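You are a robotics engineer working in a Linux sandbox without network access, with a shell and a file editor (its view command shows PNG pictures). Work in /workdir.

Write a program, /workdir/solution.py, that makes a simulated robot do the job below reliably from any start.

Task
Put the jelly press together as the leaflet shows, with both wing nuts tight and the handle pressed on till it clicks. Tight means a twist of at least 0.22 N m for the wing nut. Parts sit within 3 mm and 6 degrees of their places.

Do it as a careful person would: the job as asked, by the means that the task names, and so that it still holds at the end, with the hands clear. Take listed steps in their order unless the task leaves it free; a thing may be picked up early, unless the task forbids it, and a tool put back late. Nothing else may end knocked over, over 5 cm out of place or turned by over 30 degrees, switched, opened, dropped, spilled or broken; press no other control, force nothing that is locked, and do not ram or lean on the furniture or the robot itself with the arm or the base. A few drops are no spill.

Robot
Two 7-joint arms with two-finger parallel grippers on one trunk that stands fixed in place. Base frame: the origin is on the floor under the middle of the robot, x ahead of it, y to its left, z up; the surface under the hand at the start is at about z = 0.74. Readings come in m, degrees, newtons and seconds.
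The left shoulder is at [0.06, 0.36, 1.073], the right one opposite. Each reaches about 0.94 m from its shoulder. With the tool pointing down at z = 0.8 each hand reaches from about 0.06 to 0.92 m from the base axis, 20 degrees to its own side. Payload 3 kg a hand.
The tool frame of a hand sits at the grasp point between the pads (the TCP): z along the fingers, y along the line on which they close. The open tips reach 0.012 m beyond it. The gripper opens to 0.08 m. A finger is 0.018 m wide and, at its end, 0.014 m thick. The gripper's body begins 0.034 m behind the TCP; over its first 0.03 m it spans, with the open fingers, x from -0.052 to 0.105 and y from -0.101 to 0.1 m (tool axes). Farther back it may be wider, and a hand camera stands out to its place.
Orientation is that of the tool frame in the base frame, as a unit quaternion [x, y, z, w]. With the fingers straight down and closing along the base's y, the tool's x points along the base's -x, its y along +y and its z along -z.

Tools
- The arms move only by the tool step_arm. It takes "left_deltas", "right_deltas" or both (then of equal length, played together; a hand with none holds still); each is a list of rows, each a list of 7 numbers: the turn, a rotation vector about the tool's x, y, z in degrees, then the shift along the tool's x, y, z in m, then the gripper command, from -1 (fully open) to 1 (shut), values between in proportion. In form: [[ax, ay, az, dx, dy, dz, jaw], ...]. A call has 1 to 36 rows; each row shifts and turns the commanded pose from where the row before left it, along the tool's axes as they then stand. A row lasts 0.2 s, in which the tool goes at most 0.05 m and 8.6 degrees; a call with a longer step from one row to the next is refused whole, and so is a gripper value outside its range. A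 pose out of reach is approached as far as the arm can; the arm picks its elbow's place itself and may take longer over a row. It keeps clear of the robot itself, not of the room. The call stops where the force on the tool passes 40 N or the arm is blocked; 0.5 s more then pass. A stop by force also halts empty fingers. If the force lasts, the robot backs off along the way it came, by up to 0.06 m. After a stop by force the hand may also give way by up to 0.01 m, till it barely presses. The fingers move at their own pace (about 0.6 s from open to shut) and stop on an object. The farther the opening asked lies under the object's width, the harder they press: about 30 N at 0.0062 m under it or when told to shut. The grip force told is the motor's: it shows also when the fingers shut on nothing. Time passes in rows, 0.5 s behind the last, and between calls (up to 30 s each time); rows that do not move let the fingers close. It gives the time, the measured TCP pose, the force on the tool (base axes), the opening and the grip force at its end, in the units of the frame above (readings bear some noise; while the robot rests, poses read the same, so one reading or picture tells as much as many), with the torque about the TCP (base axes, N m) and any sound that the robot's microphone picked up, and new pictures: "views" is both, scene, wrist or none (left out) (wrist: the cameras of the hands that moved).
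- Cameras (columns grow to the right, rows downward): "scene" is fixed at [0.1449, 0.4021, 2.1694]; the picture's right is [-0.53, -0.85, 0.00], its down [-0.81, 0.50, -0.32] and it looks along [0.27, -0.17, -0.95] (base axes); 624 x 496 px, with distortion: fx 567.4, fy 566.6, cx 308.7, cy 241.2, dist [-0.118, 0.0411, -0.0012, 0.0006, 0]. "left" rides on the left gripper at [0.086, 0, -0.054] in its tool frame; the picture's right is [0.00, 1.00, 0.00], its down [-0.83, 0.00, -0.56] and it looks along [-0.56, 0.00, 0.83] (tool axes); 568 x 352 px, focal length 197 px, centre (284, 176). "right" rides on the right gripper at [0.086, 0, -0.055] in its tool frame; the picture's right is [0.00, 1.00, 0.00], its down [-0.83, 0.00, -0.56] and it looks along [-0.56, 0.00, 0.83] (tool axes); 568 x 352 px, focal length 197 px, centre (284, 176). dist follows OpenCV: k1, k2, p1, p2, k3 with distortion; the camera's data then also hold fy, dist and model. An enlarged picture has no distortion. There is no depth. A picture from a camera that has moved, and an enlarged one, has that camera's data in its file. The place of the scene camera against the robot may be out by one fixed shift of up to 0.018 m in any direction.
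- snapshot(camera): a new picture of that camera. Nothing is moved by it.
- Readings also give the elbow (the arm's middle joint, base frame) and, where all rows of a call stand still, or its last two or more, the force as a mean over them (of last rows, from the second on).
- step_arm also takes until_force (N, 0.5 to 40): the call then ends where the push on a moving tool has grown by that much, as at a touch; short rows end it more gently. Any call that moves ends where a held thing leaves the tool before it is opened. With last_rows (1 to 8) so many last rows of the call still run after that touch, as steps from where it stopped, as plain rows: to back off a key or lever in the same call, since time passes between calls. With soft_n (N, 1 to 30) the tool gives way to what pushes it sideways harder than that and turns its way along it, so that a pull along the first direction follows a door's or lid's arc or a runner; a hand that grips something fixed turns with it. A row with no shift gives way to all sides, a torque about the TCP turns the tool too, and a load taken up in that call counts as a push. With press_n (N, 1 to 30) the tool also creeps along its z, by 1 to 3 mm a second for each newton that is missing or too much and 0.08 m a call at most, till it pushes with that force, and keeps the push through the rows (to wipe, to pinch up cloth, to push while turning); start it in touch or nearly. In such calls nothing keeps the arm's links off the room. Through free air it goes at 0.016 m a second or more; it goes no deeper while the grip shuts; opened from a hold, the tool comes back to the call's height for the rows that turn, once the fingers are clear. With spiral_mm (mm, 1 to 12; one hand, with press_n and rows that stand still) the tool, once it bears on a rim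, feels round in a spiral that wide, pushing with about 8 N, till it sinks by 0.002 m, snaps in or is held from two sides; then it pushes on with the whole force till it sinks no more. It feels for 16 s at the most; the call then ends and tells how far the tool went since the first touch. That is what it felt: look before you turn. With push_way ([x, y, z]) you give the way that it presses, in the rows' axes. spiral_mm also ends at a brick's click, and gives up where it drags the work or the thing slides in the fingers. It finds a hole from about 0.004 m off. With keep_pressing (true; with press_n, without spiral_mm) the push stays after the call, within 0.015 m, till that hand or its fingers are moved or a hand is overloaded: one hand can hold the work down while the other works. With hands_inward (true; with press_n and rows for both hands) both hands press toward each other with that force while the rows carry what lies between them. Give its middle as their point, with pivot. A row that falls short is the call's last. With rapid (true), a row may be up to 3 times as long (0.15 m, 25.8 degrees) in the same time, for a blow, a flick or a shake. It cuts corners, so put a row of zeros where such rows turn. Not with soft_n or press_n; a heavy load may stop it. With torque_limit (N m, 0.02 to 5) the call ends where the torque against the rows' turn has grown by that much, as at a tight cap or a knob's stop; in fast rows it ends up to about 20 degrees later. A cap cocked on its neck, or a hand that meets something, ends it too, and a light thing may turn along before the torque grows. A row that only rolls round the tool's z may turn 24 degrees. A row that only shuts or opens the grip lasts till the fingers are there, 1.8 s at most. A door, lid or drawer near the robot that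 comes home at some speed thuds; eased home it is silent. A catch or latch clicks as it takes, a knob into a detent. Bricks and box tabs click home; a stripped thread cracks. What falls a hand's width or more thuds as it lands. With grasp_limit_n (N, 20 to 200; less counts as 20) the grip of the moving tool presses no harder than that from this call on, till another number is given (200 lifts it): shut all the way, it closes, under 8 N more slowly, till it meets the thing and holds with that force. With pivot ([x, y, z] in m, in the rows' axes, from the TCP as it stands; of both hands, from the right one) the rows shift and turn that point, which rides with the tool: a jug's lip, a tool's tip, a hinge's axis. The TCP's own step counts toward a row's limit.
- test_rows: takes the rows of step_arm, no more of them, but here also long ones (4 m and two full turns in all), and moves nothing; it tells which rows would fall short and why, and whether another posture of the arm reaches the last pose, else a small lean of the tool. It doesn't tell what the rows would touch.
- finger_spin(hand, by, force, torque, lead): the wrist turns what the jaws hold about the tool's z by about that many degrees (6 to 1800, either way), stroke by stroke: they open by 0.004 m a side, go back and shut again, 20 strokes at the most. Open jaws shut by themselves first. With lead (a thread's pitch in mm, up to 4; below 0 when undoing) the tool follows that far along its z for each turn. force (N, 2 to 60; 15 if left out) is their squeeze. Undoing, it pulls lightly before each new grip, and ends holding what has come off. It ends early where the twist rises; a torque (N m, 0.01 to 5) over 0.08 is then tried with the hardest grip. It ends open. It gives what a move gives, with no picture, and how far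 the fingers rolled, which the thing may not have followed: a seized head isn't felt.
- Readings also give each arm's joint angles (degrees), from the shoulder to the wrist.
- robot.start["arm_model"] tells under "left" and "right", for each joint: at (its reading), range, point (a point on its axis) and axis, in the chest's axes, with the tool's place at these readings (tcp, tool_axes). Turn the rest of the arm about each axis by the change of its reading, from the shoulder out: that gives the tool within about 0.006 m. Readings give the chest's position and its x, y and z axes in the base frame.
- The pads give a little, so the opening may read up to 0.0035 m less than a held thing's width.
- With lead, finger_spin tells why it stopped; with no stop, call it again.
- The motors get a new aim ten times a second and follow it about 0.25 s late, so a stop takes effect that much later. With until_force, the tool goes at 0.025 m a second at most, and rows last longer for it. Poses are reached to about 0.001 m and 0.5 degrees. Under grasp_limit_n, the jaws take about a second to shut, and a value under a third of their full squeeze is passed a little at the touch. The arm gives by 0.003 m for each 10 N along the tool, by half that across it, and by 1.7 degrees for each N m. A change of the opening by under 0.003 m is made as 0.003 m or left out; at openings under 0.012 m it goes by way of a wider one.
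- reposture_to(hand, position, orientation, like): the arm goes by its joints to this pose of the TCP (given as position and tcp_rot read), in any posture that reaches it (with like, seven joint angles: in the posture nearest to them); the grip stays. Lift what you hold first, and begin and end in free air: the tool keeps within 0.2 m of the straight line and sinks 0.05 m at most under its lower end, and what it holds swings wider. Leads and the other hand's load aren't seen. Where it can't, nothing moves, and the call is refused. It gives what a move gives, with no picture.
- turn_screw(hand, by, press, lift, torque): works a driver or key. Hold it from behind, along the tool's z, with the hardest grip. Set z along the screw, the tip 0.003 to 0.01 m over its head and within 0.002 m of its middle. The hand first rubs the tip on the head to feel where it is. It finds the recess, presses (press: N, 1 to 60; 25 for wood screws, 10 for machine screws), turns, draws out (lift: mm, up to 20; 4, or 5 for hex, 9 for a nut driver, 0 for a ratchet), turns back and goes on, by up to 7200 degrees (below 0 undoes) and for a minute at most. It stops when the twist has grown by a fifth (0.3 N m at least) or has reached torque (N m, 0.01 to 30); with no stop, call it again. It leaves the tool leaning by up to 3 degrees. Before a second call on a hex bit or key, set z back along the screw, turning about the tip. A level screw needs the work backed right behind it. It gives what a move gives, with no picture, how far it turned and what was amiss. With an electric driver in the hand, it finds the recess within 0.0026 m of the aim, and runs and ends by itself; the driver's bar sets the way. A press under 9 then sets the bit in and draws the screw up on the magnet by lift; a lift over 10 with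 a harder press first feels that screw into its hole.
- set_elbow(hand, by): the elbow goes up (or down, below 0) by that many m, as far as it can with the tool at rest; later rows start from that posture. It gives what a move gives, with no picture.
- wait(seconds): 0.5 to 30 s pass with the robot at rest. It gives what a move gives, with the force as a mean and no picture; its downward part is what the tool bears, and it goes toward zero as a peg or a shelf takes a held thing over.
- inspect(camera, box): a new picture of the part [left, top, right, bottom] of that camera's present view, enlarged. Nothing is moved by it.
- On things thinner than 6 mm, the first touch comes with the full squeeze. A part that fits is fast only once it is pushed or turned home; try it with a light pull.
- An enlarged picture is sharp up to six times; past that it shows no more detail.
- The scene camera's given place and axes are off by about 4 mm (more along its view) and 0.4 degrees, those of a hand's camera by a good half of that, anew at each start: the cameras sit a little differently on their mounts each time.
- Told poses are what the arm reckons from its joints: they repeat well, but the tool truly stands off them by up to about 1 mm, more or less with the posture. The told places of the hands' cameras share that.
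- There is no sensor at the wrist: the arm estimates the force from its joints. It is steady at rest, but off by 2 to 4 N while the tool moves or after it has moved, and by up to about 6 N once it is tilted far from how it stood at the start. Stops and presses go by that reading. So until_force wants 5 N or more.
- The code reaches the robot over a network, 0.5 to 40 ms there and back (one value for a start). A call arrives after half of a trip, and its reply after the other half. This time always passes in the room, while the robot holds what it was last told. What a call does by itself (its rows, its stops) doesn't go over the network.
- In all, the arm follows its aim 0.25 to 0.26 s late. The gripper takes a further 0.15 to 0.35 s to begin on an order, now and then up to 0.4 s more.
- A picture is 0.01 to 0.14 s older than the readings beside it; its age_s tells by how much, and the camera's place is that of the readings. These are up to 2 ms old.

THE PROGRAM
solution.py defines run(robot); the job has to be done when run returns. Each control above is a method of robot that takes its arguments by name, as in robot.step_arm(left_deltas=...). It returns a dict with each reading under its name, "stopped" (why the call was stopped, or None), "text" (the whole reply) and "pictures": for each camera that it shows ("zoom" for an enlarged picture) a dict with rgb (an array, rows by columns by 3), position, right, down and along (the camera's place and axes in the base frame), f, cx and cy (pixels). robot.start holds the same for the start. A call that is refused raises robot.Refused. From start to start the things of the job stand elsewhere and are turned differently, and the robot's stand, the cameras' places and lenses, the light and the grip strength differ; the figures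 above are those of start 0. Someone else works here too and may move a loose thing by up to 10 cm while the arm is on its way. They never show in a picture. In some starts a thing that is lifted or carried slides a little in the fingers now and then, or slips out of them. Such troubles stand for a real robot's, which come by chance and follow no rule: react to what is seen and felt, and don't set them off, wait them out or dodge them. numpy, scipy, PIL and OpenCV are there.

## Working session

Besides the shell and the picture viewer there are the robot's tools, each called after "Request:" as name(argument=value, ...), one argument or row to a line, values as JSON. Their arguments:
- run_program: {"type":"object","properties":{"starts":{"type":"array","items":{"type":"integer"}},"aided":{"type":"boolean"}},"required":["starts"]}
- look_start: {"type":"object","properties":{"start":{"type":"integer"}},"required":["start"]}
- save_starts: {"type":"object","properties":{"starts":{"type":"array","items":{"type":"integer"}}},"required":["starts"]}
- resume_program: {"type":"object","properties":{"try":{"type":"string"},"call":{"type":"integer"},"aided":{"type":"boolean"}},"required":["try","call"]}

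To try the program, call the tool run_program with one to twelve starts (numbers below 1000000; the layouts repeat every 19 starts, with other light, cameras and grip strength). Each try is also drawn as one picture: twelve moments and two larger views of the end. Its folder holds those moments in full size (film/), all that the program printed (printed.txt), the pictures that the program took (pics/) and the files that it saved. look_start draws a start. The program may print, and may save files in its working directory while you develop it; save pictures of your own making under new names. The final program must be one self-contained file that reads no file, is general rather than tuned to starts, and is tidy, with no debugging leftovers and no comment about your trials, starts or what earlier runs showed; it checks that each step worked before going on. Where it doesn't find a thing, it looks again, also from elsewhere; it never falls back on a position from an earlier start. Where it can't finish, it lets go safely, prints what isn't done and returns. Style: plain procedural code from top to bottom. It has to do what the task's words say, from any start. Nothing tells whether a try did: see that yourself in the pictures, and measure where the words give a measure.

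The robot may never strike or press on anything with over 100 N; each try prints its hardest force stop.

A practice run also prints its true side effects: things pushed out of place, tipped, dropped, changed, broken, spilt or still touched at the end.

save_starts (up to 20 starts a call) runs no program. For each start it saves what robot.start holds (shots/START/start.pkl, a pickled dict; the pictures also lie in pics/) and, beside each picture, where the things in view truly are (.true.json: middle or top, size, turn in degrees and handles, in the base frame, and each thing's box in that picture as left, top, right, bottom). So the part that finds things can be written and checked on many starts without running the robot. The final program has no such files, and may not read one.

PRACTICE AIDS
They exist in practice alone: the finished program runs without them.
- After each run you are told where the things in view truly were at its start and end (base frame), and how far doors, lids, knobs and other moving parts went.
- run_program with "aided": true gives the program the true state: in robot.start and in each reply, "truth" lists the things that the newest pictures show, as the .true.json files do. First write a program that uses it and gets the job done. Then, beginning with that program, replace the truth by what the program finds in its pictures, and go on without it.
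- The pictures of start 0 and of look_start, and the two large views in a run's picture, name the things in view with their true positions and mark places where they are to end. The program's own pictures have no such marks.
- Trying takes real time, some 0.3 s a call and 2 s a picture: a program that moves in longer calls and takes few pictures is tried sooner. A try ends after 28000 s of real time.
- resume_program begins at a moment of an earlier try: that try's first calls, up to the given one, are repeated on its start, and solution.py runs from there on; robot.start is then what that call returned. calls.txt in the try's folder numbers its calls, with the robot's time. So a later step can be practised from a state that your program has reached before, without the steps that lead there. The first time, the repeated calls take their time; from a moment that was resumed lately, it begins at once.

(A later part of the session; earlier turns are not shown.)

```bash
cd /workdir && cat parts/i_look.py parts/j_plan.py
```

```text
# ---------------------------------------------------------------- looking

SURE, SURE_CLOSE = 1.12, 0.95  # the scores from which a thing counts as seen, from afar and in an enlarged picture
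RACK_SEATS = [shift(x, y, 0.018) for y in (-0.093, -0.031, 0.031, 0.093) for x in (-0.03, 0.03)]
VANTAGES = [[(0.39, 0.36, 1.19, 0), (0.42, 0.02, 1.19, 0)],
            [(0.55, 0.45, 1.17, -40), (0.58, 0.12, 1.17, 30)],
            [(0.36, 0.56, 1.17, 0), (0.62, 0.30, 1.15, -85)]]


def make_things():
    """A thing that sits in another has that one as its host, and a seat in the host's frame."""
    kinds = make_kinds()
    things = [SimpleNamespace(kind=kinds[name], shape=kinds[name].shape, pose=None, found=False, host=None, seat=None)
              for name in ["base", "leaflet", "rack", "pan", "beam", "rest", "ram", "hoop", "cup", "handle", "nut", "nut"]
              + ["stave"] * 8]
    for stave, seat in zip(things[-8:], RACK_SEATS):
        stave.host, stave.seat = things[2], seat
    return things


def named(job, *names):
    return [thing for thing in job.things if thing.kind.name in names]


def group(job, host):
    return [host] + [thing for thing in job.things if thing.host is host]


def joined(things):
    """One shape of things of a group, in the frame of their host."""
    return mesh(*[(apply(np.eye(4) if thing.host is None else thing.seat, thing.shape.points), thing.shape.faces,
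                   thing.shape.colours) for thing in things])


def note(job, host, pose):
    """Notes where a thing is, with all that sits in it."""
    for thing in group(job, host):
        thing.pose, thing.found = pose if thing is host else pose @ thing.seat, True


def cover_of(job, but):
    return triangles([thing for thing in job.things if thing.found and not any(thing is other for other in but)])


def corners_of(things):
    return np.vstack([apply(thing.pose, thing.shape.points) for thing in things])


def look(job, arm, points=None, margin=0.012):
    """A picture by a hand's camera, enlarged round some points if they are given."""
    tool = tool_pose(job, arm)
    if points is None:
        picture = job.robot.snapshot(camera=arm.side)["pictures"][arm.side]
    else:
        lens = arm.lens
        pixels, depths = project(lens, apply(inverse(tool @ lens.camera @ arm.mount @ inverse(lens.camera)), points))
        low, high = np.clip([pixels.min(0), pixels.max(0)], 0, lens.size)
        half = lens.size / 2 * np.clip(np.max((high - low + 2 * margin * lens.focus / depths.mean()) / lens.size), 0.17, 1)
        middle = np.clip((low + high) / 2, half, lens.size - half)
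        picture = job.robot.inspect(camera=arm.side, box=np.r_[middle - half, middle + half].round(1).tolist())["pictures"]["zoom"]
    view = make_view(picture, arm.mount, tool, opening(job, arm))
    keep(job, arm, picture, view)  #DEV
    if arm.white is None:
        arm.white = table_colour(view)
    view.odds = colour_odds(view, arm.white)
    return view


def calibrate(job, arm):
    """Finds a camera's true place on its hand."""
    tool = tool_pose(job, arm)
    mount, support = camera_mount(look(job, arm, apply(tool, pad_lines().reshape(-1, 3)), 0.02), tool)
    say(arm.side, "mount", mount[:3, 3] * 1000, support)  #DEV
    arm.mount = arm.mount @ mount
    arm.calibrated = support > 0.85


def hunches(job, views, thing):
    if thing.kind.name == "leaflet":
        return leaflet_guesses(views)
    beam, = named(job, "beam")
    if thing.kind.name == "rest" and beam.found:
        return [shift(*beam.pose[:2, 3], TABLE) @ turn(z=heading(beam.pose[:, 0]))]
    return [] if thing.pose is None else [thing.pose]


def locate(job, views):
    """Checks that the things are where they were, and searches for the others."""
    hosts = [thing for thing in job.things if thing.host is None and not any(arm.load is thing for arm in job.arms)]
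    for thing in [thing for thing in hosts if thing.found]:
        members = group(job, thing)
        pose, score = judge(views, joined(members), thing.kind, thing.pose, cover_of(job, members))
        if score < SURE:
            for member in members:
                member.found = False
        elif apart(pose, thing.pose)[0] > 0.003:
            note(job, thing, pose)
    for thing in [thing for thing in hosts if not thing.found]:
        pose, score = search(views, joined(group(job, thing)), thing.kind, cover_of(job, []), job.outline, hunches(job, views, thing))
        say("search", thing.kind.name, score, pose)  #DEV
        if score > (SURE if thing.kind.grasps else 0.8):
            note(job, thing, pose)


def survey(job):
    """Looks over the table from more and more places till all things are found."""
    views = []
    for places in VANTAGES:
        for arm in [arm for arm in job.arms if not arm.load]:
            set_jaws(job, arm, 0.08)
            for x, y, z, yaw in places:
                travel(job, arm, shift(x, y * arm.sign, z) @ turn(z=yaw * arm.sign) @ DOWN)
                if not arm.calibrated:
                    calibrate(job, arm)
                views.append(look(job, arm))
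        if job.outline is None:
            job.outline = cv2.convexHull(np.float32(np.vstack([table_outline(view) for view in views])))[:, 0]
        locate(job, views)
        sketch(job, views, "survey")  #DEV
        if all(thing.found for thing in job.things):
            return


def look_at(job, arm, thing):
    """Finds a thing exactly from close by."""
    host = thing.host or thing
    members = group(job, host)
    shape, cover = joined(members), cover_of(job, members)
    view = look(job, arm, corners_of(members), 0.02)
    pose, score = judge([view], shape, host.kind, host.pose, cover)
    say("look_at", thing.kind.name, score, delta(host.pose, pose))  #DEV
    if score < SURE or thing.kind.name == "nut":
        pose, score = search([view], shape, host.kind, cover, job.outline, [pose])
        say("  again", score, delta(host.pose, pose))  #DEV
    if score < SURE_CLOSE:
        view = look(job, arm)
        pose, score = search([view], shape, host.kind, cover, job.outline)
        say("  wide", score, pose)  #DEV
    if score < SURE_CLOSE:
        raise Setback(f"the {thing.kind.name} isn't where it was")
    note(job, host, pose)
    if thing.host:
        thing.pose, support = fit([view], thing.shape, thing.pose, cover_of(job, [thing]), [0.001, 0.001, 0.0003, 0.3, 0.3, 1], 0.001)
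        say("  own", support, delta(host.pose @ thing.seat, thing.pose))  #DEV
    sketch(job, [view], "look_" + thing.kind.name)  #DEV


# ---------------------------------------------------------------- choosing arms and grasps

CARRY_COST = 6


def make_place(host, seat, guides=(), kind=None):
    """Where a thing is to go: a seat in a host's frame and the things that guide it in, or a pose on the table."""
    depth, drop, rise = kind.fit if kind else (0.0, 0.0, 0.03)
    return SimpleNamespace(host=host, seat=seat, guides=guides, depth=depth, drop=drop, rise=rise)


def pose_of(place):
    return place.seat if place.host is None else place.host.pose @ place.seat


def grasp_costs(job, maps, kind, poses):
    """What it costs each arm to hold a thing with each grasp at rows of poses, and which pose of a row is cheapest.

    Both by row, arm and grasp."""
    tools = np.array([poses @ grasp.pose for grasp in kind.grasps])
    costs = np.full((len(job.arms), *tools.shape[:3]), np.inf)
    own = np.full(tools.shape[:3], np.inf)
    slants = np.degrees(np.arccos(np.clip(np.sum(poses[..., :3, 2] * poses[:, :1, :3, 2], -1), -1, 1)))
    for k, grasp in enumerate(kind.grasps):
        usable = (tools[k, ..., 2, 2] < 0.1) & (np.abs(tools[k, ..., 2, 1]) < 0.45)
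        fingers, body = carried(tools[k][usable], finger_points(grasp.opening)), carried(tools[k][usable], BODY)
        free = (headroom(maps[2], fingers) > 0.001) & (headroom(maps[4], body) > 0.003)
        tight = 2.0 * (headroom(maps[6], fingers) < 0.001) + 1.5 * (headroom(maps[20], body) < 0.005)
        own[k][usable] = np.where(free, tight, np.inf)
        own[k] += grasp.cost + grasp.lying * (poses[..., 2, 2] < 0.7) + slants / 10 + 2 * (1 + tools[k, ..., 2, 2])
    low = tools[np.isfinite(own)]
    high = low.copy()
    high[:, 2, 3] = np.where(low[:, 2, 3] > 0.81, np.maximum(low[:, 2, 3] + kind.fit[2] + 0.025, 1.02), 0.92)
    for k, arm in enumerate(job.arms if len(low) else ()):
        angles, reached = solve(arm, low)
        lifted, cleared = solve(arm, high, angles)
        spare = np.minimum(np.minimum(angles, lifted) - arm.limits[:, 0], arm.limits[:, 1] - np.maximum(angles, lifted)).min(1)
        strain = np.maximum(0, 20 - spare) / 10 + np.linalg.norm(low[:, :2, 3] - arm.shoulder[:2] - [0.45, 0], axis=1)
        strain += np.abs(angles[:, 6]) / 400
        costs[k][np.isfinite(own)] = np.where(reached & cleared & (arm_room(maps, arm, angles) > 0), strain, np.inf)
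    costs = (costs + own).transpose(2, 0, 1, 3)
    return costs.min(3), costs.argmin(3)


def free_spots(job, maps, kind):
    """Bare spots of the table where a thing can be put down, to the left, ahead and to the right."""
    bare = np.zeros(maps[2].shape, np.uint8)
    cv2.fillConvexPoly(bare, ((job.outline - MAP_CORNER) / CELL).astype(np.int32), 1)
    room = cv2.distanceTransform(bare & (maps[2] < TABLE + 0.001), cv2.DIST_L2, 3) * CELL
    room -= np.linalg.norm(kind.shape.points[:, :2], axis=1).max()
    y, x = np.indices(room.shape) * CELL + MAP_CORNER[::-1, None, None]
    spots = []
    for side in (0.33, 0, -0.33):
        best = np.argmax(np.minimum(room, 0.1) - 0.25 * np.hypot(x - 0.5, y - side) - (room < 0.02))
        spots.append((x.flat[best], y.flat[best]))
    return spots


def relay_places(job, maps, thing):
    """Places where a thing can wait to be taken with another grasp or by the other arm."""
    kind = thing.kind
    if kind.name == "stave":
        rack, = named(job, "rack")
        empty = [seat for seat in RACK_SEATS if not any(other.seat is seat and other.host is rack for other in job.things)]
        places = [make_place(rack, seat, ("rack",), kind) for seat in empty]
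    else:
        places = []
    for rest, yaws in kind.rests[:2]:
        places += [make_place(None, shift(x, y, TABLE) @ turn(z=yaw) @ rest)
                   for x, y in free_spots(job, maps, kind) for yaw in yaws[::3]]
    return places


def landings(kind, pose):
    """The poses in which a thing may be let go on the table. A nut rights itself from a slant."""
    slants = (0, 15, -15, 25, -25) if kind.name == "nut" else (0,)
    poses = np.array([pose @ twin @ turn(x=slant) for slant in slants for twin in kind.twins])
    poses[:, 2, 3] += apply(pose, kind.shape.points)[:, 2].min() - carried(poses, kind.shape.points)[..., 2].min(1)
    return poses


def plan(job, thing, place):
    """The first carry on the cheapest way of a thing to its place, with up to two halts."""
    kind, maps = thing.kind, height_maps(job, thing)
    ends = np.array([thing.pose @ kind.twins, shift(z=place.drop) @ pose_of(place) @ kind.twins])
    (source, target), (source_twin, target_twin) = grasp_costs(job, maps, kind, ends)
    target[:, [not grasp.final for grasp in kind.grasps]] = np.inf
    for k, arm in enumerate(job.arms):
        if arm.load is thing:
            source[:] = np.inf
            source[k, [grasp is arm.grasp for grasp in kind.grasps]] = 0
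    places, totals, poses, choices = [place], (source + target)[None], ends[1:], target_twin[None]
    if totals.min() > CARRY_COST + 3:
        halts = relay_places(job, maps, thing)
        arrivals = np.array([landings(kind, pose_of(halt)) for halt in halts])
        arrive, arrive_twin = grasp_costs(job, maps, kind, arrivals)
        leave = grasp_costs(job, maps, kind, arrivals[:, :len(kind.twins)])[0]
        onward = (leave + target).min((1, 2)) + CARRY_COST
        onward = np.minimum(onward, ((leave[:, None] + arrive).min((2, 3)) + onward + CARRY_COST).min(1))
        places, poses, choices = places + halts, [*poses, *arrivals], np.vstack([choices, arrive_twin])
        totals = np.vstack([totals, source + arrive + onward[:, None, None]])
    where, who, how = np.unravel_index(np.argmin(totals), totals.shape)
    grasp, final = kind.grasps[how], places[where]
    return SimpleNamespace(cost=totals.min(), thing=thing, arm=job.arms[who], grasp=grasp, place=final,
                           start=ends[0][source_twin[who, how]] @ grasp.pose,
                           twin=inverse(shift(z=final.drop) @ pose_of(final)) @ poses[where][choices[where, who, how]])
```

```bash
cd /workdir && cat parts/k_work.py parts/l_steps.py dev/devpart.py dev/lib.py dev/show.py dev/t8.py dev/x_pan.py dev/mkquick.py
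```

```text
# ---------------------------------------------------------------- taking and putting

def nearest_twin(kind, pose, like):
    return min(pose @ kind.twins, key=lambda twin: apart(twin, like)[1])


def take(job, carry):
    """Picks a thing up. Gives False if it has moved so far that the carry needs a new plan."""
    arm, thing, grasp = carry.arm, carry.thing, carry.grasp
    set_jaws(job, arm, grasp.opening)
    travel(job, arm, shift(z=0.07) @ carry.start)
    look_at(job, arm, thing)
    pose = nearest_twin(thing.kind, thing.pose, carry.start @ inverse(grasp.pose))
    goal = pose @ grasp.pose
    distance, angle = apart(goal, carry.start)
    if distance > 0.015 or angle > 15:
        return False
    nudge = pose[:3, :3] @ grasp.nudge
    settle(job, arm, shift(z=0.028) @ shift(*-0.003 * nudge) @ goal, 0.001)
    if slide_to(job, arm, shift(*-0.003 * nudge) @ goal, 0.004, until_force=8):
        raise Setback(f"the fingers met something over the {thing.kind.name}")
    if nudge.any():
        go_to(job, arm, shift(*0.002 * nudge) @ goal, 0.003)
        pose = tool_pose(job, arm) @ inverse(grasp.pose)
    set_jaws(job, arm, 0)
    say("gripped", thing.kind.name, grasp.width * 1000, opening(job, arm) * 1000, delta(goal, tool_pose(job, arm)))  #DEV
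    if not -0.005 < opening(job, arm) - grasp.width < 0.004:
        set_jaws(job, arm, grasp.opening)
        raise Setback(f"the fingers missed the {thing.kind.name}")
    arm.load, arm.grasp, arm.grip, arm.span = thing, grasp, inverse(tool_pose(job, arm)) @ pose, opening(job, arm)
    thing.host = None
    go_to(job, arm, shift(z=0.02) @ tool_pose(job, arm), 0.005)
    return True


def sight_load(job, arm, view, error):
    """Finds how the held thing sits in the fingers."""
    thing, tool = arm.load, tool_pose(job, arm)
    pose, support = fit([view], thing.shape, thing.pose, cover_of(job, [thing]), [0.003, 0.0007, 0.002, 2, 5, 1.5], error, tool)
    say("  load", support, delta(tool, pose @ inverse(arm.grip)))  #DEV
    thing.pose, arm.grip = pose, inverse(tool) @ pose
    return support


def sight_place(job, place, view, error):
    """Finds exactly where a seat is, from the things round it."""
    guides = [thing for thing in group(job, place.host) if thing.kind.name in place.guides]
    pose, support = fit([view], joined(guides), place.host.pose, cover_of(job, guides), [0.006, 0.006, 0.0007, 0.1, 0.1, 2], error,
                        shift(*pose_of(place)[:3, 3]))
    say("  place", support, delta(pose_of(place), pose @ place.seat))  #DEV
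    note(job, place.host, pose)
    return support


def let_go(job, arm):
    """Opens the fingers just clear of the thing and lifts them off it."""
    arm.load = None
    set_jaws(job, arm, arm.grasp.opening)
    rise(job, arm, 0.06)


def put(job, carry):
    """Brings the held thing to its place and lowers it in."""
    arm, thing, place = carry.arm, carry.thing, carry.place

    def goal(height=0.0):
        return shift(z=height) @ pose_of(place) @ carry.twin @ inverse(arm.grip)

    def aim(error):
        view = look(job, arm, np.vstack([corners_of([thing]), apply(pose_of(place), thing.shape.points)]))
        supports = sight_load(job, arm, view, error), sight_place(job, place, view, error) if place.host else 1
        sketch(job, [view], "aim_" + thing.kind.name)  #DEV
        if min(supports) < 0.4:
            raise Setback(f"the {thing.kind.name} or its place isn't in sight")

    travel(job, arm, goal(place.rise), down=False)
    aim(0.005)
    go_to(job, arm, goal(max(place.rise, tool_pose(job, arm)[2, 3] - goal()[2, 3])))
    go_to(job, arm, goal(place.rise))
    for attempt in range(3):
        if place.host:
            aim(0.002)
        settle(job, arm, goal(place.depth + 0.005))
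        say("  above", delta(goal(place.depth + 0.005), tool_pose(job, arm)))  #DEV
        slide_to(job, arm, goal(place.drop or -0.002), 0.003, until_force=8)
        say("  down", delta(goal(), tool_pose(job, arm)), job.now[arm.side + "_contact_force"])  #DEV
        if tool_pose(job, arm)[2, 3] - goal(place.drop)[2, 3] < 0.003 or not place.host:
            break
        go_to(job, arm, goal(place.rise), 0.01)
    else:
        raise Setback(f"the {thing.kind.name} doesn't go in")
    let_go(job, arm)
    thing.pose = pose_of(place)
    if place.host:
        check_seat(job, arm, thing, place)


def check_seat(job, arm, thing, place):
    """Looks whether a thing sits in its seat."""
    view = look(job, arm, corners_of([thing]), 0.02)
    sight_place(job, place, view, 0.002)
    seat = pose_of(place)
    pose, support = fit([view], thing.shape, seat, cover_of(job, [thing]), [0.002, 0.002, 0.002, 3, 3, 3], 0.002)
    thing.pose = pose
    say("  seated", support, delta(seat, pose))  #DEV
    sketch(job, [view], "seated_" + thing.kind.name)  #DEV
    thing.host, thing.seat = place.host, place.seat


# ---------------------------------------------------------------- the job

def begin(robot):
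    job = SimpleNamespace(robot=robot, now=dict(robot.start), things=make_things(), outline=None,
                          arms=[make_arm(robot.start, side) for side in ("left", "right")])
    for arm in job.arms:
        arm.lens = make_view(robot.start["pictures"][arm.side], np.eye(4), np.eye(4), 0.08)
        arm.lens.camera = inverse(tool_pose(job, arm)) @ arm.lens.camera
        arm.lens.eye = arm.lens.camera[:3, 3]
    return job


def leaflet_steps(job):
    """The parts and their places, in the leaflet's order."""
    base, = named(job, "base")
    steps = [("cup", shift(0, -0.118, 0.010), ("base",)), ("pan", shift(z=0.064), ("base",))]
    steps += [("stave", turn(z=angle) @ shift(0.047, 0, 0.080), ("pan",)) for angle in (0, 180, 45, 135, 225, 315, 90, 270)]
    steps += [("hoop", shift(z=0.144), ("stave",)), ("ram", shift(z=0.080), ("stave", "hoop")), ("beam", shift(z=0.198), ("base",))]
    return [(name, make_place(base, seat, guides, named(job, name)[0].kind)) for name, seat, guides in steps]


def recover(job):
    for arm in job.arms:
        if tool_pose(job, arm)[2, 3] < 1.05:
            rise(job, arm, 0.04)
    survey(job)


def fit_part(job, name, place):
    """Brings a part of the given kind to its place, by as many carries as it takes."""
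    for attempt in range(8):
        try:
            held = [arm.load for arm in job.arms if arm.load]
            loose = held or [thing for thing in named(job, name) if thing.found and thing.host is not place.host]
            carry = min([plan(job, thing, place) for thing in loose[:3]], key=lambda carry: carry.cost)
            say("PLAN", name, carry.cost, carry.arm.side, carry.grasp.width * 1000, carry.grasp.cost, carry.place is place, carry.start)  #DEV
            if carry.cost == np.inf:
                return False
            if held or take(job, carry):
                put(job, carry)
                if carry.place is place:
                    return True
        except Setback as setback:
            print(f"Trying again: {setback}.")
            recover(job)
    return False


def run(robot):
    job = begin(robot)
    for arm in job.arms:
        rise(job, arm, 1.17 - tool_pose(job, arm)[2, 3])
    survey(job)
    for name, place in leaflet_steps(job):
        if not fit_part(job, name, place):
            print("Not done:", name)
            break
    for arm in job.arms:
        travel(job, arm, arm.park)


# ---- development only
import pickle, time
COUNT = SimpleNamespace(calls=0, pics=0, sketches=0, t0=time.process_time())
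def fmt(a):
    if isinstance(a, np.ndarray) and a.shape == (4, 4): return f"[{a[0,3]:.4f} {a[1,3]:.4f} {a[2,3]:.4f} h{heading(a[:,0]):.0f} t{tilt(a):.0f}]"
    if isinstance(a, (np.ndarray, list, tuple)): return "(" + " ".join(f"{x:.1f}" for x in a) + ")"
    if isinstance(a, (float, np.floating)): return f"{a:.2f}"
    return str(a)
def say(*a):
    open("log.txt", "a").write(f"{COUNT.calls:4d} " + " ".join(fmt(x) for x in a) + "\n")
def delta(a, b):
    t = to_twist(inverse(a) @ b)
    return np.r_[t[:3] * 1000, t[3:]]
def trace(job, arm, control, arguments):
    COUNT.calls += 1
    n = job.now; s = arm.side
    extra = {k: v for k, v in arguments.items() if k in ("until_force", "press_n", "torque_limit", "spiral_mm", "soft_n")}
    rows = arguments.get(s + "_deltas")
    open("trace.txt", "a").write(f"{COUNT.calls:4d} t{n['clock']:.0f} {s} {len(rows) if rows else 'swing'} {extra or ''} {fmt(tool_pose(job, arm))} w{n[s+'_width']*1000:.1f} g{n[s+'_grip_force']} F{fmt(n[s+'_contact_force'])} T{n[s+'_torque']} q{[round(x) for x in n[s+'_joint angles']]} {n['stopped'] or ''}\n")
    open("texts.txt", "a").write(f"{COUNT.calls:4d} {n['text']}\n")
    if n["stopped"]: say("  STOP", n["stopped"])
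def keep(job, arm, picture, view):
    COUNT.calls += 1; COUNT.pics += 1
    view.number = COUNT.calls
    p = dict(picture); p["state"] = {k: v for k, v in job.now.items() if k not in ("text", "arm_model", "pictures", "truth")}
    p["side"], p["mount"], p["white"] = arm.side, arm.mount, arm.white
    p["things"] = [(t.kind.name, t.pose, t.found, t.host and t.host.kind.name, t.seat, t is arm.load) for t in job.things]
    pickle.dump(p, open(f"p{COUNT.calls:04d}.pkl", "wb"))
def sketch(job, views, name):
    from PIL import Image
    for v in views:
        im = cv2.resize(v.rgb, None, fx=1.5, fy=1.5, interpolation=cv2.INTER_CUBIC)
        for t in job.things:
            if t.found and in_picture(v, project(v, apply(t.pose, t.shape.points))[0]).any():
                p = project(v, edge_points(v, t.shape, t.pose, cover_of(job, [t]), 3)[0])[0]
                p = np.round((p + .5) * 1.5 - .5).astype(int); im[p[:, 1], p[:, 0]] = (255, 0, 255)
        cv2.putText(im, f"{v.number} {name}", (3, 14), 0, 0.5, (255, 255, 0))
        Image.fromarray(im).save(f"s{v.number:04d}_{name}.jpg", quality=92)
import pickle,glob,os,json,time,sys
for f in sorted(glob.glob('/workdir/parts/[a-z]_*.py')): exec(compile(open(f).read(),f,'exec'))
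from PIL import Image
def state_tool(st,hand): return frame(st[hand+'_position'],Rotation.from_quat(st[hand+'_tcp_rot']).as_matrix())
def load(path,hand=None,mount=np.eye(4)):
    p=pickle.load(open(path,'rb')); hand=hand or ('left' if 'left' in os.path.basename(path) else 'right')
    st=p['state']; v=make_view(p,mount,state_tool(st,hand),st[hand+'_width']); v.name=path.split('/')[-2][4:]+'/'+os.path.basename(path)[:-4]; v.truth=p.get('truth'); v.side=hand; v.tool=state_tool(st,hand)
    return v
def draw(v,items,scale=1,cover=np.zeros((0,3,3)),text=''):
    im=cv2.resize(v.rgb,None,fx=scale,fy=scale,interpolation=cv2.INTER_CUBIC)
    for shape,pose in items:
        p=project(v,edge_points(v,shape,pose,cover,3/scale)[0])[0]
        p=np.round((p+.5)*scale-.5).astype(int); im[p[:,1],p[:,0]]=(255,0,255)
    cv2.putText(im,getattr(v,'name','')+' '+text,(3,12),0,0.4,(255,0,255)); return im
def sheet(ims,cols=3,out='/workdir/tmp/s.png'):
    h=max(i.shape[0] for i in ims);w=max(i.shape[1] for i in ims); rows=(len(ims)+cols-1)//cols; S=np.zeros((rows*h,cols*w,3),np.uint8)
    for k,im in enumerate(ims): S[k//cols*h:k//cols*h+im.shape[0],k%cols*w:k%cols*w+im.shape[1]]=im
    Image.fromarray(S).save(out)
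def truths(start):
    T={}
    for c in ['scene','left','right']:
        for t in json.load(open(f'/workdir/shots/{start%19}/pics/000_{c}.true.json'))['things']: T[(t['name'],tuple(t['centre']))]=t
    return list(T.values())
def loadp(path):
    """a picture saved by the dev run, with the things as the program then believed them"""
    p=pickle.load(open(path,'rb')); st=p['state']; h=p['side']
    v=make_view(p,p['mount'],state_tool(st,h),st[h+'_width']); v.name=path.split('/')[-2]+'/'+os.path.basename(path)[:-4]; v.tool=state_tool(st,h); v.white=p['white']
    job=SimpleNamespace(things=make_things(),arms=[])
    for t,(n,pose,found,host,seat,held) in zip(job.things,p['things']):
        t.pose,t.found,t.seat,t.held=pose,found,seat,held; t.host=named(job,host)[0] if host else None
    if v.white is not None: v.odds=colour_odds(v,v.white)
    return v,job
PAL={"table":(200,200,200),"green":(0,160,0),"grey":(90,90,140),"paper":(255,255,255),"blue":(0,0,255),"wood":(255,170,60),"black":(60,60,60),"brown":(140,60,0),"brass":(255,255,0),"red":(255,0,0)}
def oddsim(v): return sum(v.odds[k][...,None]*np.array(c) for k,c in PAL.items()).astype(np.uint8)
import sys,glob,pickle,cv2,numpy as np
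from PIL import Image
# show.py run cols scale items... ; item: number (sketch) or pNUMBER (raw)
r=glob.glob('/workdir/runs/'+sys.argv[1]+'*')[0]; cols=int(sys.argv[2]); sc=float(sys.argv[3]); ims=[]
for a in sys.argv[4:]:
    if a[0]=='p': im=cv2.resize(pickle.load(open(f'{r}/p{int(a[1:]):04d}.pkl','rb'))['rgb'],None,fx=1.5,fy=1.5,interpolation=cv2.INTER_CUBIC); cv2.putText(im,a,(3,14),0,0.5,(255,255,0)); ims.append(im)
    elif a.isdigit(): ims.append(np.array(Image.open(glob.glob(f'{r}/s{int(a):04d}_*')[0])))
    else: ims+=[np.array(Image.open(f).convert('RGB')) for f in sorted(glob.glob(f'{r}/{a}'))]
ims=[cv2.resize(i,None,fx=sc,fy=sc,interpolation=cv2.INTER_AREA) for i in ims]
h=max(i.shape[0] for i in ims);w=max(i.shape[1] for i in ims); rows=(len(ims)+cols-1)//cols; S=np.zeros((rows*h,cols*w,3),np.uint8)
for k,im in enumerate(ims): S[k//cols*h:k//cols*h+im.shape[0],k%cols*w:k%cols*w+im.shape[1]]=im
Image.fromarray(S).save('/workdir/tmp/s.png')
# offline planning on surveyed layouts
from lib import *
import lib
exec(open('devpart.py').read(),lib.__dict__)
lib.say=lambda *a:None
def why(job,t,place):
    maps=height_maps(job,t); k=t.kind
    for nm,P in(('src',t.pose),('dst',shift(z=place.drop)@pose_of(place))):
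        print(k.name,nm,lib.fmt(P))
        for g in (k.grasps if k.name!='nut' or nm=='src' else k.grasps[:1]):
          for tw in k.twins[:8]:
            T=(P@tw@g.pose)[None]
            if T[0,2,2]>0.1 or abs(T[0,2,1])>.45: continue
            f=headroom(maps[2],carried(T,finger_points(g.opening)))[0]; b=headroom(maps[4],carried(T,BODY))[0]
            H=T.copy(); H[0,2,3]=max(1.02,T[0,2,3]+k.fit[2]+.025) if T[0,2,3]>.81 else .92
            ik=[]
            for arm in job.arms: q,ok=solve(arm,T); ik.append(f"{arm.side[0]}{int(ok[0])}{int(solve(arm,H,q)[1][0])}{int(arm_room(maps,arm,q)[0]>0)}")
            if f>0.001 and b>-0.02: print(f'   w{g.width*1e3:.0f} lean {180-tilt(T[0]):.0f} cam{heading(T[0,:,0]):.0f} z{T[0,2,0]:.1f} f{f*1e3:.0f} b{b*1e3:.0f}',*ik)
for s in map(int,sys.argv[1:]):
    r=glob.glob(f'/workdir/runs/01[23]_start{s}')[0]
    start=pickle.load(open(f'/workdir/shots/{s}/start.pkl','rb'))
    job=begin(SimpleNamespace(start=start))
    cache=f'/workdir/tmp/lay{s}.pkl'
    if not os.path.exists(cache):
        M={}
        for h in('left','right'): v=load(r+f'/f_{h}.pkl'); M[h]=camera_mount(v,v.tool)[0]
        V=[load(f,mount=M['left' if 'left' in f else 'right']) for f in sorted(glob.glob(r+'/v_*.pkl'))]
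        for k,v in enumerate(V): v.odds=colour_odds(v,table_colour(V[k//2*2]))
        job.outline=cv2.convexHull(np.vstack([table_outline(v) for v in V]).astype(np.float32))[:,0]
        locate(job,V); pickle.dump((job.outline,[(t.pose,t.found) for t in job.things]),open(cache,'wb'))
    job.outline,P=pickle.load(open(cache,'rb'))
    for t,(p,f) in zip(job.things,P): t.pose,t.found=p,f
    base=job.things[0]; K={t.kind.name:t.kind for t in job.things}
    steps=leaflet_steps(job)[:13]+[('nut',make_place(base,shift(x,0,0.214),(),K['nut'])) for x in(-.095,.095)]+[('handle',make_place(base,shift(0,0,0.249),(),K['handle']))]
    out=[]; t0=time.time()
    def at(arm,T):
        job.now[arm.side+'_position']=T[:3,3]; job.now[arm.side+'_tcp_rot']=Rotation.from_matrix(T[:3,:3]).as_quat(); job.now[arm.side+'_joint angles']=solve(arm,T[None])[0][0]
    for arm in job.arms: at(arm,arm.park)
    def rt(arm,T):
        try: st=route(job,arm,T); at(arm,T); return f"{len(st)}:{chain(arm,st[-1][None])[0][0,2,3]:.2f}"
        except Setback: at(arm,T); return 'NOWAY'
    for name,place in steps:
        for k in range(4):
            loose=[t for t in named(job,name) if t.found and t.host is not base]
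            c=min([plan(job,t,place) for t in loose[:3]],key=lambda c:c.cost); t=c.thing; arm=c.arm
            if c.cost==np.inf: out.append(f'{name} FAIL'); (why(job,t,place) if os.environ.get('WHY') else 0); t.host,t.seat=base,place.seat; t.pose=pose_of(place); break
            arm.jaw=1-c.grasp.opening/0.04
            a=rt(arm,shift(z=.07)@c.start); at(arm,shift(z=0.02)@c.start); arm.load=t; arm.grip=inverse(c.grasp.pose); end=pose_of(c.place)@c.twin@c.grasp.pose
            b=rt(arm,shift(z=c.place.rise)@end); arm.load=None; at(arm,shift(z=0.06)@end)
            out.append(f"{name[:3]} {arm.side[0]} {c.cost:.1f} w{c.grasp.width*1e3:.0f} l{180-tilt(c.start):.0f}/{180-tilt(end):.0f} {a} {b}"+('' if c.place is place else ' RELAY'))
            t.pose=pose_of(c.place); t.host,t.seat=c.place.host,c.place.seat
            if c.place is place: break
    print('START',s,round(time.time()-t0),'s:',' | '.join(out))
def run(robot):
    job=quick(robot); x,y,z=np.eye(3)
    def attempt(label,arm,pan,grasp,limits=(200,),lift=0.03):
        set_jaws(job,arm,grasp.opening)
        tw=min(pan.kind.twins,key=lambda tw:(not solve(arm,(pan.pose@tw@grasp.pose)[None])[1][0])+abs(solve(arm,(pan.pose@tw@grasp.pose)[None])[0][0,6])/400); pan.pose=pan.pose@tw
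        travel(job,arm,shift(z=0.07)@pan.pose@grasp.pose)
        v=look(job,arm,corners_of([pan]),0.03); pan.pose,sc=judge([v],pan.shape,pan.kind,pan.pose,cover_of(job,[pan])); sketch(job,[v],label); say(label,sc); rest=pan.pose
        goal=pan.pose@grasp.pose
        settle(job,arm,shift(z=0.028)@goal)
        slide_to(job,arm,goal,0.003,until_force=8); say(label,'down',delta(goal,tool_pose(job,arm)))
        weigh(job,arm,'before')
        arm.jaw=1.0; play(job,arm,[[0,0,0,0,0,0,1]],grasp_limit_n=200); weigh(job,arm,'shut')
        grip=inverse(tool_pose(job,arm))@pan.pose
        slide_to(job,arm,shift(z=lift)@tool_pose(job,arm),0.006)
        for limit in limits:
            play(job,arm,[[0,0,0,0,0,0,1]],grasp_limit_n=limit)
            if limit==200:
                for k in (1,-1): slide_to(job,arm,shift(z=0.06*k)@tool_pose(job,arm),0.03)
            robot.wait(seconds=4); weigh(job,arm,'lift')
            pan.pose=tool_pose(job,arm)@grip; v=look(job,arm,corners_of([pan]),0.03)
            pan.pose,sup=fit([v],pan.shape,pan.pose,cover_of(job,[pan]),[.003,.003,.003,8,15,3],0.008,tool_pose(job,arm)); say('  in hand',limit,delta(inverse(grip),inverse(pan.pose)@tool_pose(job,arm)),sup); grip=inverse(tool_pose(job,arm))@pan.pose
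            sketch(job,[v],label)
        slide_to(job,arm,goal,0.004,until_force=10); set_jaws(job,arm,grasp.opening); rise(job,arm,0.06)
        pan.pose=rest
    L,R=job.arms; pan,=named(job,'pan'); hoop,=named(job,'hoop'); beam,=named(job,'beam')
    attempt('spout92',L,pan,pinches((0,-92,12),z,x,26.4,9)[0],(200,26,20))
    attempt('spout86high',L,pan,pinches((0,-85,12),z,-x,26.4,0)[0],(200,26,20))
    attempt('hoop',R,hoop,[g for g in hoop.kind.grasps if g.cost==0][0],(200,26,20))
    attempt('beam',R,beam,beam.kind.grasps[1],(200,26,20))
import pickle,glob,numpy as np
L={}
for f in glob.glob('/workdir/tmp/lay*.pkl'):
    s=int(f.split('lay')[1][:-4]); o,P=pickle.load(open(f,'rb')); st=pickle.load(open(f'/workdir/shots/{s}/start.pkl','rb'))
    L[s]=(st['left_position'],np.round(o,3).tolist(),[np.round(p,4).tolist() if fo else None for p,fo in P])
open('/workdir/dev/quick.py','w').write('\nLAYS='+repr(L)+'''
def quick(robot):
    job=begin(robot)
    s=min(LAYS,key=lambda s:np.linalg.norm(np.array(LAYS[s][0])-robot.start['left_position']))
    job.outline=np.array(LAYS[s][1]); job.number=s
    for t,p in zip(job.things,LAYS[s][2]):
        if p: t.pose,t.found=frame(np.array(p)[:3,3],np.array(p)[:3,:3]),True
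    for arm in job.arms:
        rise(job,arm,1.17-tool_pose(job,arm)[2,3])
    for arm in job.arms:
        travel(job,arm,shift(0.39,0.36*arm.sign,1.19)@DOWN); calibrate(job,arm)
    return job
def weigh(job,arm,label):
    r=job.robot.wait(seconds=1); job.now.update(r); say(label,r[arm.side+'_mean force'],r[arm.side+'_torque'][0]*100,r[arm.side+'_torque'][1]*100,'w',opening(job,arm)*1000,'g',r[arm.side+'_grip_force'])
''')
```

```bash
cd /workdir && head -120 runs/017_start2/log.txt; echo; grep -n -i -B3 -A12 "gripped beam" runs/017_start16/log.txt | head -70
```

```text
   7 left mount (-2.7 2.0 1.7) 1.00
  15 right mount (0.0 -0.7 -5.5) 1.00
  18 search base 1.74 [0.6012 0.2181 0.7401 h1 t0]
  18 search leaflet 1.27 [0.8237 0.2061 0.7410 h-2 t0]
  18 search rack 1.58 [0.4155 -0.1217 0.7398 h11 t0]
  18 search pan 1.55 [0.5436 0.4771 0.7399 h-14 t0]
  18 search beam 1.62 [0.7267 -0.2188 0.7585 h97 t1]
  18 search rest 1.68 [0.6053 -0.2698 0.7398 h180 t0]
  18 search ram 1.74 [0.3838 0.4492 0.7403 h-0 t0]
  18 search hoop 1.57 [0.5720 -0.1113 0.7400 h36 t0]
  18 search cup 1.63 [0.4201 0.2452 0.7399 h1 t0]
  18 search handle 1.74 [0.7519 -0.0200 0.7400 h69 t0]
  18 search nut 1.50 [0.3345 -0.3213 0.7489 h117 t90]
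  18 search nut 1.39 [0.7144 0.4139 0.7490 h-27 t90]
  18 PLAN cup 1.28 right 54.00 0.00 True [0.4201 0.2452 0.7779 h-179 t180]
  23 look_at cup 1.75 (3.2 0.5 -0.6 -0.0 -0.1 0.3)
  26 gripped cup 54.00 0.00 (0.1 0.6 0.7 -0.1 0.2 -0.3)
  43 search cup 1.59 [0.4773 0.3117 0.7400 h1 t0]
  43 PLAN cup 2.18 left 54.00 0.00 True [0.4773 0.3117 0.7780 h151 t180]
  50 look_at cup 1.77 (1.7 0.5 -1.2 -0.0 -0.0 2.6)
  53 gripped cup 54.00 52.90 (-0.5 0.1 0.0 -0.2 0.1 -0.1)
  57   load 0.93 (-1.0 -0.5 -0.2 0.0 0.2 -0.0)
  57   place 0.98 (0.6 1.2 0.1 0.0 0.0 -0.4)
  60   load 0.96 (0.1 0.1 -0.1 -0.1 0.1 0.0)
  60   place 0.90 (0.3 -0.2 0.1 -0.1 0.1 0.2)
  61   above (0.0 -0.2 0.5 -0.0 -0.1 0.0)
  62   down (0.1 -0.3 0.3 -0.1 0.1 0.0) (-0.8 -1.1 3.7)
  65   place 0.85 (0.0 -0.1 0.5 -0.1 0.1 -0.2)
  65   seated 0.94 (-0.3 0.2 -0.4 0.2 -0.0 0.2)
  65 PLAN pan 2.27 left 26.40 0.00 True [0.5240 0.3966 0.7560 h76 t180]
  70 look_at pan 1.57 (-0.2 1.6 -0.6 0.1 -0.0 0.4)
  74 gripped pan 26.40 26.50 (1.9 0.4 -0.5 -0.2 0.2 0.0)
  78   load 0.85 (0.6 -1.1 0.5 -0.1 -1.6 0.3)
  78   place 0.00 (0.0 0.0 0.0 0.0 0.0 0.0)
  86 PLAN pan 0.41 left 26.40 0.00 True [0.3302 0.6185 1.1498 h-135 t178]
  91   load 0.86 (-0.1 0.1 -0.2 0.0 -0.4 -0.1)
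  91   place 0.00 (0.0 0.0 0.0 0.0 0.0 0.0)
  99 PLAN pan 0.41 left 26.40 0.00 True [0.3299 0.6189 1.1496 h-135 t178]
 104   load 0.89 (0.1 0.1 0.4 0.1 -0.6 -0.1)
 104   place 0.00 (0.0 0.0 0.0 0.0 0.0 0.0)
 112 PLAN pan 0.41 left 26.40 0.00 True [0.3300 0.6188 1.1492 h-135 t177]
 117   load 0.89 (-0.1 -0.3 -0.3 -0.2 -0.2 0.1)
 117   place 0.00 (0.0 0.0 0.0 0.0 0.0 0.0)
 125 PLAN pan 0.41 left 26.40 0.00 True [0.3301 0.6186 1.1497 h-135 t177]
 130   load 0.91 (0.5 0.6 -0.5 0.1 -0.6 -0.1)
 130   place 0.00 (0.0 0.0 0.0 0.0 0.0 0.0)
 138 PLAN pan 0.41 left 26.40 0.00 True [0.3292 0.6190 1.1503 h-135 t176]
 143   load 0.89 (-0.1 -0.4 -0.2 -0.1 -0.3 0.1)
 143   place 0.00 (0.0 0.0 0.0 0.0 0.0 0.0)
 151 PLAN pan 0.41 left 26.40 0.00 True [0.3299 0.6185 1.1503 h-135 t176]
 156   load 0.89 (-0.3 -0.4 0.2 0.1 -0.4 0.0)
 156   place 0.00 (0.0 0.0 0.0 0.0 0.0 0.0)
 164 PLAN pan 0.41 left 26.40 0.00 True [0.3303 0.6182 1.1502 h-135 t176]
 169   load 0.89 (0.4 0.4 0.4 -0.1 -0.4 0.0)
 169   place 0.00 (0.0 0.0 0.0 0.0 0.0 0.0)

171- 306   seated 0.77 (-0.1 -0.4 2.0 0.5 0.5 0.8)
172- 306 PLAN beam 0.80 right 9.00 0.00 True [0.6293 -0.4605 0.8362 h-118 t179]
173- 311 look_at beam 1.75 (-3.6 1.7 -2.8 0.7 0.4 0.2)
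174: 316 gripped beam 9.00 13.30 (0.6 -0.2 0.5 0.0 0.1 0.3)
175- 332 search rest 1.02 [0.6320 -0.4608 0.7401 h153 t0]
176- 332 PLAN beam 0.80 right 9.00 0.00 True [0.6303 -0.4616 0.8363 h-118 t178]
177- 336 look_at beam 1.75 (-2.8 2.1 -3.1 1.4 0.5 0.3)
178: 339 gripped beam 9.00 8.80 (-0.1 -0.6 -0.2 0.0 0.0 0.1)
179- 344   load 0.98 (0.3 -0.5 0.0 -0.1 0.1 -0.1)
180- 344   place 0.87 (-0.4 -0.4 -2.0 -0.0 0.0 -0.2)
181- 347   load 0.97 (-0.5 -0.3 0.4 -0.0 0.0 0.1)
182- 347   place 0.88 (0.5 0.4 -1.0 -0.0 0.0 -0.0)
183- 348   above (0.2 -0.0 -1.0 0.1 0.3 -0.1)
184- 349   down (-0.4 -0.4 0.5 -0.1 -0.2 0.0) (0.9 1.8 -2.3)
185- 352   place 0.86 (-0.3 -0.1 -0.4 -0.0 0.0 -0.1)
186- 352   seated 0.94 (0.1 0.1 0.1 0.1 0.0 0.1)
```

```bash
cd /workdir && head -50 runs/017_start2/trace.txt; ls runs/017_start2 | head -80
```

```text
   1 t1 left 4  [0.5465 0.2866 1.1700 h180 t180] w79.9 g0.0 F(-0.4 -0.4 0.1) T[0.11, 0.06, 0.13] q[5, -13, 4, 118, 1, 75, 8] 
   2 t3 right 6  [0.5597 -0.2459 1.1696 h180 t180] w79.9 g0.1 F(0.0 -1.4 0.2) T[0.27, 0.07, -0.11] q[7, -9, 5, 114, 1, 75, 12] 
   3 t4 left 1  [0.5466 0.2865 1.1697 h180 t180] w79.9 g0.1 F(-0.3 -0.5 0.2) T[0.04, 0.01, 0.11] q[5, -12, 4, 118, 1, 75, 8] 
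   4 t5 right swing  [0.4865 -0.4793 1.1671 h158 t180] w79.9 g0.0 F(1.4 -0.4 1.0) T[0.31, 0.1, -0.08] q[-15, -21, -1, 127, 0, 75, 7] 
   5 t7 right swing  [0.3298 -0.6199 1.1500 h135 t180] w79.9 g0.0 F(1.0 -1.6 -0.3) T[0.38, 0.05, -0.01] q[-43, -33, -1, 139, 0, 74, 2] 
   6 t9 left swing  [0.3902 0.3600 1.1902 h-180 t180] w79.9 g0.0 F(-1.2 -0.9 -0.4) T[0.12, -0.1, 0.22] q[0, -42, 0, 139, 0, 83, 0] 
   9 t12 left swing  [0.4206 0.0207 1.1898 h-180 t180] w79.9 g0.1 F(0.8 0.2 -0.2) T[-0.03, 0.09, 0.08] q[41, -12, 2, 115, 0, 77, 43] 
  11 t12 right 1  [0.3298 -0.6199 1.1499 h135 t180] w79.9 g0.1 F(0.8 1.0 0.8) T[0.06, 0.14, -0.12] q[-43, -33, -1, 139, -1, 74, 2] 
  12 t15 left swing  [0.4947 0.3620 1.1758 h-157 t180] w79.9 g0.0 F(0.0 -0.3 -0.2) T[-0.06, -0.02, 0.1] q[-1, -23, 0, 127, 0, 76, 22] 
  13 t17 left swing  [0.3302 0.6196 1.1504 h-135 t180] w79.9 g0.0 F(1.2 -0.3 1.1) T[-0.01, 0.18, 0.05] q[-43, -34, -1, 139, 0, 74, 1] 
  14 t19 right swing  [0.3902 -0.3599 1.1899 h180 t180] w79.9 g0.1 F(1.0 0.7 0.0) T[0.13, 0.09, -0.02] q[0, -42, 0, 139, 0, 83, 0] 
  17 t21 right swing  [0.4196 -0.0198 1.1893 h180 t179] w79.9 g0.0 F(0.4 -1.2 0.7) T[0.35, 0.2, -0.11] q[42, -12, 1, 115, 0, 78, 44] 
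  19 t39 right 1  [0.4205 -0.0197 1.1898 h-180 t180] w65.9 g0.0 F(-0.4 -1.2 -0.9) T[0.33, 0.08, 0.05] q[42, -12, 1, 114, 0, 78, 43] 
  20 t41 right swing  [0.4467 0.1232 1.0842 h-180 t180] w65.9 g0.1 F(0.3 1.1 -1.8) T[-0.07, 0.13, -0.13] q[50, 12, 2, 101, -1, 67, 51] 
  21 t42 right swing  [0.4200 0.2457 0.9322 h-179 t180] w65.9 g0.1 F(1.5 -3.3 1.8) T[0.57, 0.22, -0.02] q[59, 36, 0, 88, 0, 56, 59] 
  22 t43 right 3  [0.4206 0.2447 0.8475 h-179 t180] w65.9 g0.1 F(0.7 -0.7 1.5) T[0.38, 0.14, 0.09] q[59, 43, 0, 89, 0, 48, 59] 
  24 t45 right 5  [0.4228 0.2451 0.8058 h-179 t180] w65.9 g0.0 F(1.4 0.6 0.1) T[0.13, 0.15, 0.04] q[59, 47, 0, 88, -1, 45, 59] 
  25 t47 right 8 {'until_force': 8} [0.4231 0.2466 0.7770 h-179 t180] w65.9 g0.1 F(0.4 -0.8 1.7) T[0.28, 0.15, -0.09] q[59, 51, 0, 86, 0, 43, 58] 
  26 t49 right 1  [0.4232 0.2463 0.7767 h-179 t180] w0.0 g23.6 F(1.8 -1.1 0.7) T[0.29, 0.19, 0.02] q[59, 51, 0, 86, 0, 43, 58] 
  27 t50 right 1  [0.4233 0.2463 0.7767 h-179 t180] w65.9 g0.1 F(1.7 -1.1 0.7) T[0.28, 0.17, 0.01] q[59, 51, 0, 86, 0, 43, 58] 
  28 t51 right 2  [0.4227 0.2459 0.8170 h-179 t180] w65.9 g0.1 F(0.1 -0.1 -0.5) T[0.2, 0.04, -0.02] q[59, 46, 1, 88, 0, 46, 58] 
  29 t52 left 1  [0.3305 0.6195 1.1501 h-135 t180] w79.9 g0.1 F(-0.4 -0.6 0.9) T[-0.07, 0.05, 0.09] q[-43, -33, -1, 139, -1, 74, 2] 
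  30 t54 right 9  [0.4227 0.2462 0.9924 h-179 t180] w65.9 g0.1 F(-0.2 0.0 -1.8) T[0.13, -0.05, -0.04] q[58, 32, 1, 84, -1, 64, 58] 
  31 t57 right swing  [0.6103 -0.2865 1.1213 h158 t180] w65.9 g0.0 F(0.4 0.4 -1.6) T[0.11, 0.06, -0.12] q[13, -1, -5, 112, 0, 69, 29] 
  32 t60 right swing  [0.3304 -0.6193 1.1493 h135 t180] w65.9 g0.1 F(2.0 0.9 0.3) T[0.02, 0.33, -0.04] q[-42, -34, -1, 140, -1, 74, 2] 
  33 t62 left swing  [0.3905 0.3592 1.1901 h180 t180] w79.9 g0.1 F(0.0 0.6 0.0) T[-0.14, -0.01, 0.1] q[0, -42, 0, 139, 0, 83, 0] 
  35 t65 left swing  [0.4202 0.0205 1.1899 h-180 t180] w79.9 g0.1 F(-0.1 0.0 0.6) T[-0.01, -0.01, 0.14] q[41, -12, 2, 115, 0, 78, 43] 
  37 t66 right 1  [0.3304 -0.6200 1.1500 h135 t180] w79.9 g0.0 F(-2.1 -1.0 -0.7) T[0.11, -0.37, -0.08] q[-42, -34, -1, 139, -1, 74, 2] 
  38 t68 left swing  [0.4946 0.3634 1.1763 h-158 t180] w79.9 g0.0 F(-0.2 -1.7 0.7) T[0.22, -0.01, 0.28] q[-1, -23, 0, 127, 0, 76, 22] 
  39 t71 left swing  [0.3306 0.6203 1.1498 h-135 t180] w79.9 g0.0 F(-0.5 0.0 1.0) T[0.11, 0.0, 0.04] q[-42, -33, -1, 139, -1, 74, 2] 
  40 t73 right swing  [0.3905 -0.3597 1.1899 h-180 t180] w79.9 g0.1 F(1.0 -0.3 1.4) T[0.23, 0.19, 0.01] q[0, -42, 0, 139, 0, 83, 0] 
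  42 t76 right swing  [0.4197 -0.0206 1.1898 h180 t180] w79.9 g0.0 F(1.3 0.3 0.0) T[0.12, 0.07, 0.04] q[42, -12, 1, 115, 0, 77, 43] 
  44 t82 left 1  [0.3303 0.6199 1.1502 h-135 t180] w65.9 g0.0 F(-1.1 -0.8 -0.5) T[0.0, -0.05, 0.09] q[-42, -33, -1, 139, -1, 74, 2] 
  45 t84 right swing  [0.4946 -0.3616 1.1757 h158 t180] w79.9 g0.1 F(0.2 -0.9 0.9) T[0.27, -0.09, -0.02] q[0, -23, 0, 127, 0, 76, 22] 
  46 t86 right swing  [0.3299 -0.6193 1.1498 h135 t180] w79.9 g0.0 F(0.0 1.5 -0.9) T[0.12, 0.01, 0.06] q[-42, -34, -1, 139, -1, 74, 2] 
  47 t88 left swing  [0.4652 0.4961 1.0100 h-172 t180] w65.9 g0.0 F(-0.8 0.6 -0.3) T[-0.21, -0.08, 0.12] q[-18, -16, 0, 146, 0, 50, -10] 
  48 t90 left swing  [0.4774 0.3124 0.8717 h151 t180] w65.9 g0.1 F(-0.7 0.0 0.2) T[0.02, -0.01, 0.12] q[-4, 1, 10, 153, -1, 26, -22] 
  49 t91 left 1  [0.4770 0.3121 0.8487 h151 t180] w65.9 g0.1 F(-0.9 0.0 1.9) T[-0.01, -0.09, 0.19] q[-4, 5, 10, 153, -3, 22, -20] 
  51 t92 left 5  [0.4790 0.3117 0.8049 h154 t179] w65.9 g0.1 F(-0.2 -0.6 0.5) T[-0.01, 0.01, 0.17] q[-3, 14, 8, 151, -5, 15, -16] 
  52 t95 left 8 {'until_force': 8} [0.4797 0.3119 0.7768 h154 t180] w65.9 g0.1 F(-0.1 0.4 0.3) T[-0.09, -0.01, 0.05] q[0, 19, 4, 150, -9, 11, -13] 
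  53 t96 left 1  [0.4794 0.3121 0.7768 h154 t180] w52.9 g30.0 F(-0.9 -0.1 0.2) T[0.05, -0.16, 0.11] q[0, 19, 4, 150, -9, 11, -13] 
  54 t98 left 5  [0.4795 0.3119 0.7963 h154 t180] w52.9 g29.7 F(-1.0 0.9 -0.9) T[-0.17, 0.0, 0.02] q[-1, 15, 6, 151, -7, 14, -14] 
  55 t101 left 12  [0.4797 0.3121 1.0180 h154 t180] w52.9 g30.1 F(-0.8 1.5 -1.6) T[-0.15, -0.01, -0.07] q[-2, -18, 8, 146, 3, 52, -22] 
  56 t103 left swing  [0.6035 0.1001 1.0174 h121 t180] w52.9 g30.0 F(-1.8 0.6 -1.2) T[-0.06, 0.02, 0.08] q[25, 12, 1, 111, 0, 57, -33] 
  58 t104 left 1  [0.6033 0.1025 1.0176 h121 t180] w52.9 g30.4 F(-1.6 1.1 -1.7) T[-0.16, -0.01, 0.06] q[25, 12, 1, 111, 0, 57, -34] 
  59 t106 left 7  [0.6044 0.1013 0.8186 h120 t180] w52.9 g29.9 F(-0.8 0.0 0.9) T[0.03, -0.05, 0.04] q[24, 31, 1, 116, -1, 33, -34] 
  61 t107 left 2  [0.6040 0.1018 0.7985 h121 t180] w52.9 g29.7 F(0.6 -1.1 0.2) T[0.09, 0.07, 0.04] q[24, 34, 1, 115, -1, 31, -33] 
  62 t109 left 5 {'until_force': 8} [0.6039 0.1018 0.7877 h121 t180] w52.9 g30.2 F(-0.8 -1.1 3.7) T[0.06, 0.01, 0.12] q[24, 35, 1, 115, -1, 30, -33] 
  63 t110 left 1  [0.6038 0.1018 0.7866 h121 t180] w65.9 g0.1 F(-0.3 -0.7 1.6) T[0.04, 0.03, 0.07] q[24, 35, 1, 115, -2, 30, -33] 
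  64 t111 left 4  [0.6043 0.1020 0.8467 h121 t180] w65.9 g0.0 F(-0.5 -0.4 0.3) T[0.07, -0.11, 0.18] q[24, 28, 2, 116, -1, 36, -33] 
calls.txt
film
film.png
log.txt
p0007.pkl
p0008.pkl
p0010.pkl
p0015.pkl
p0016.pkl
p0018.pkl
p0023.pkl
p0034.pkl
p0036.pkl
p0041.pkl
p0043.pkl
p0050.pkl
p0057.pkl
p0060.pkl
p0065.pkl
p0070.pkl
p0078.pkl
p0084.pkl
p0086.pkl
p0091.pkl
p0097.pkl
p0099.pkl
p0104.pkl
p0110.pkl
p0112.pkl
p0117.pkl
p0123.pkl
p0125.pkl
p0130.pkl
p0136.pkl
p0138.pkl
p0143.pkl
p0149.pkl
p0151.pkl
p0156.pkl
p0162.pkl
p0164.pkl
p0169.pkl
p0175.pkl
p0177.pkl
pics
printed.txt
s0008_survey.jpg
s0010_survey.jpg
s0016_survey.jpg
s0018_survey.jpg
s0023_look_cup.jpg
s0034_survey.jpg
s0036_survey.jpg
s0041_survey.jpg
s0043_survey.jpg
s0050_look_cup.jpg
s0057_aim_cup.jpg
s0060_aim_cup.jpg
s0065_seated_cup.jpg
s0070_look_pan.jpg
s0078_aim_pan.jpg
s0084_survey.jpg
s0086_survey.jpg
s0091_aim_pan.jpg
s0097_survey.jpg
s0099_survey.jpg
s0104_aim_pan.jpg
s0110_survey.jpg
s0112_survey.jpg
s0117_aim_pan.jpg
s0123_survey.jpg
s0125_survey.jpg
s0130_aim_pan.jpg
s0136_survey.jpg
s0138_survey.jpg
s0143_aim_pan.jpg
s0149_survey.jpg
s0151_survey.jpg
s0156_aim_pan.jpg
s0162_survey.jpg
```

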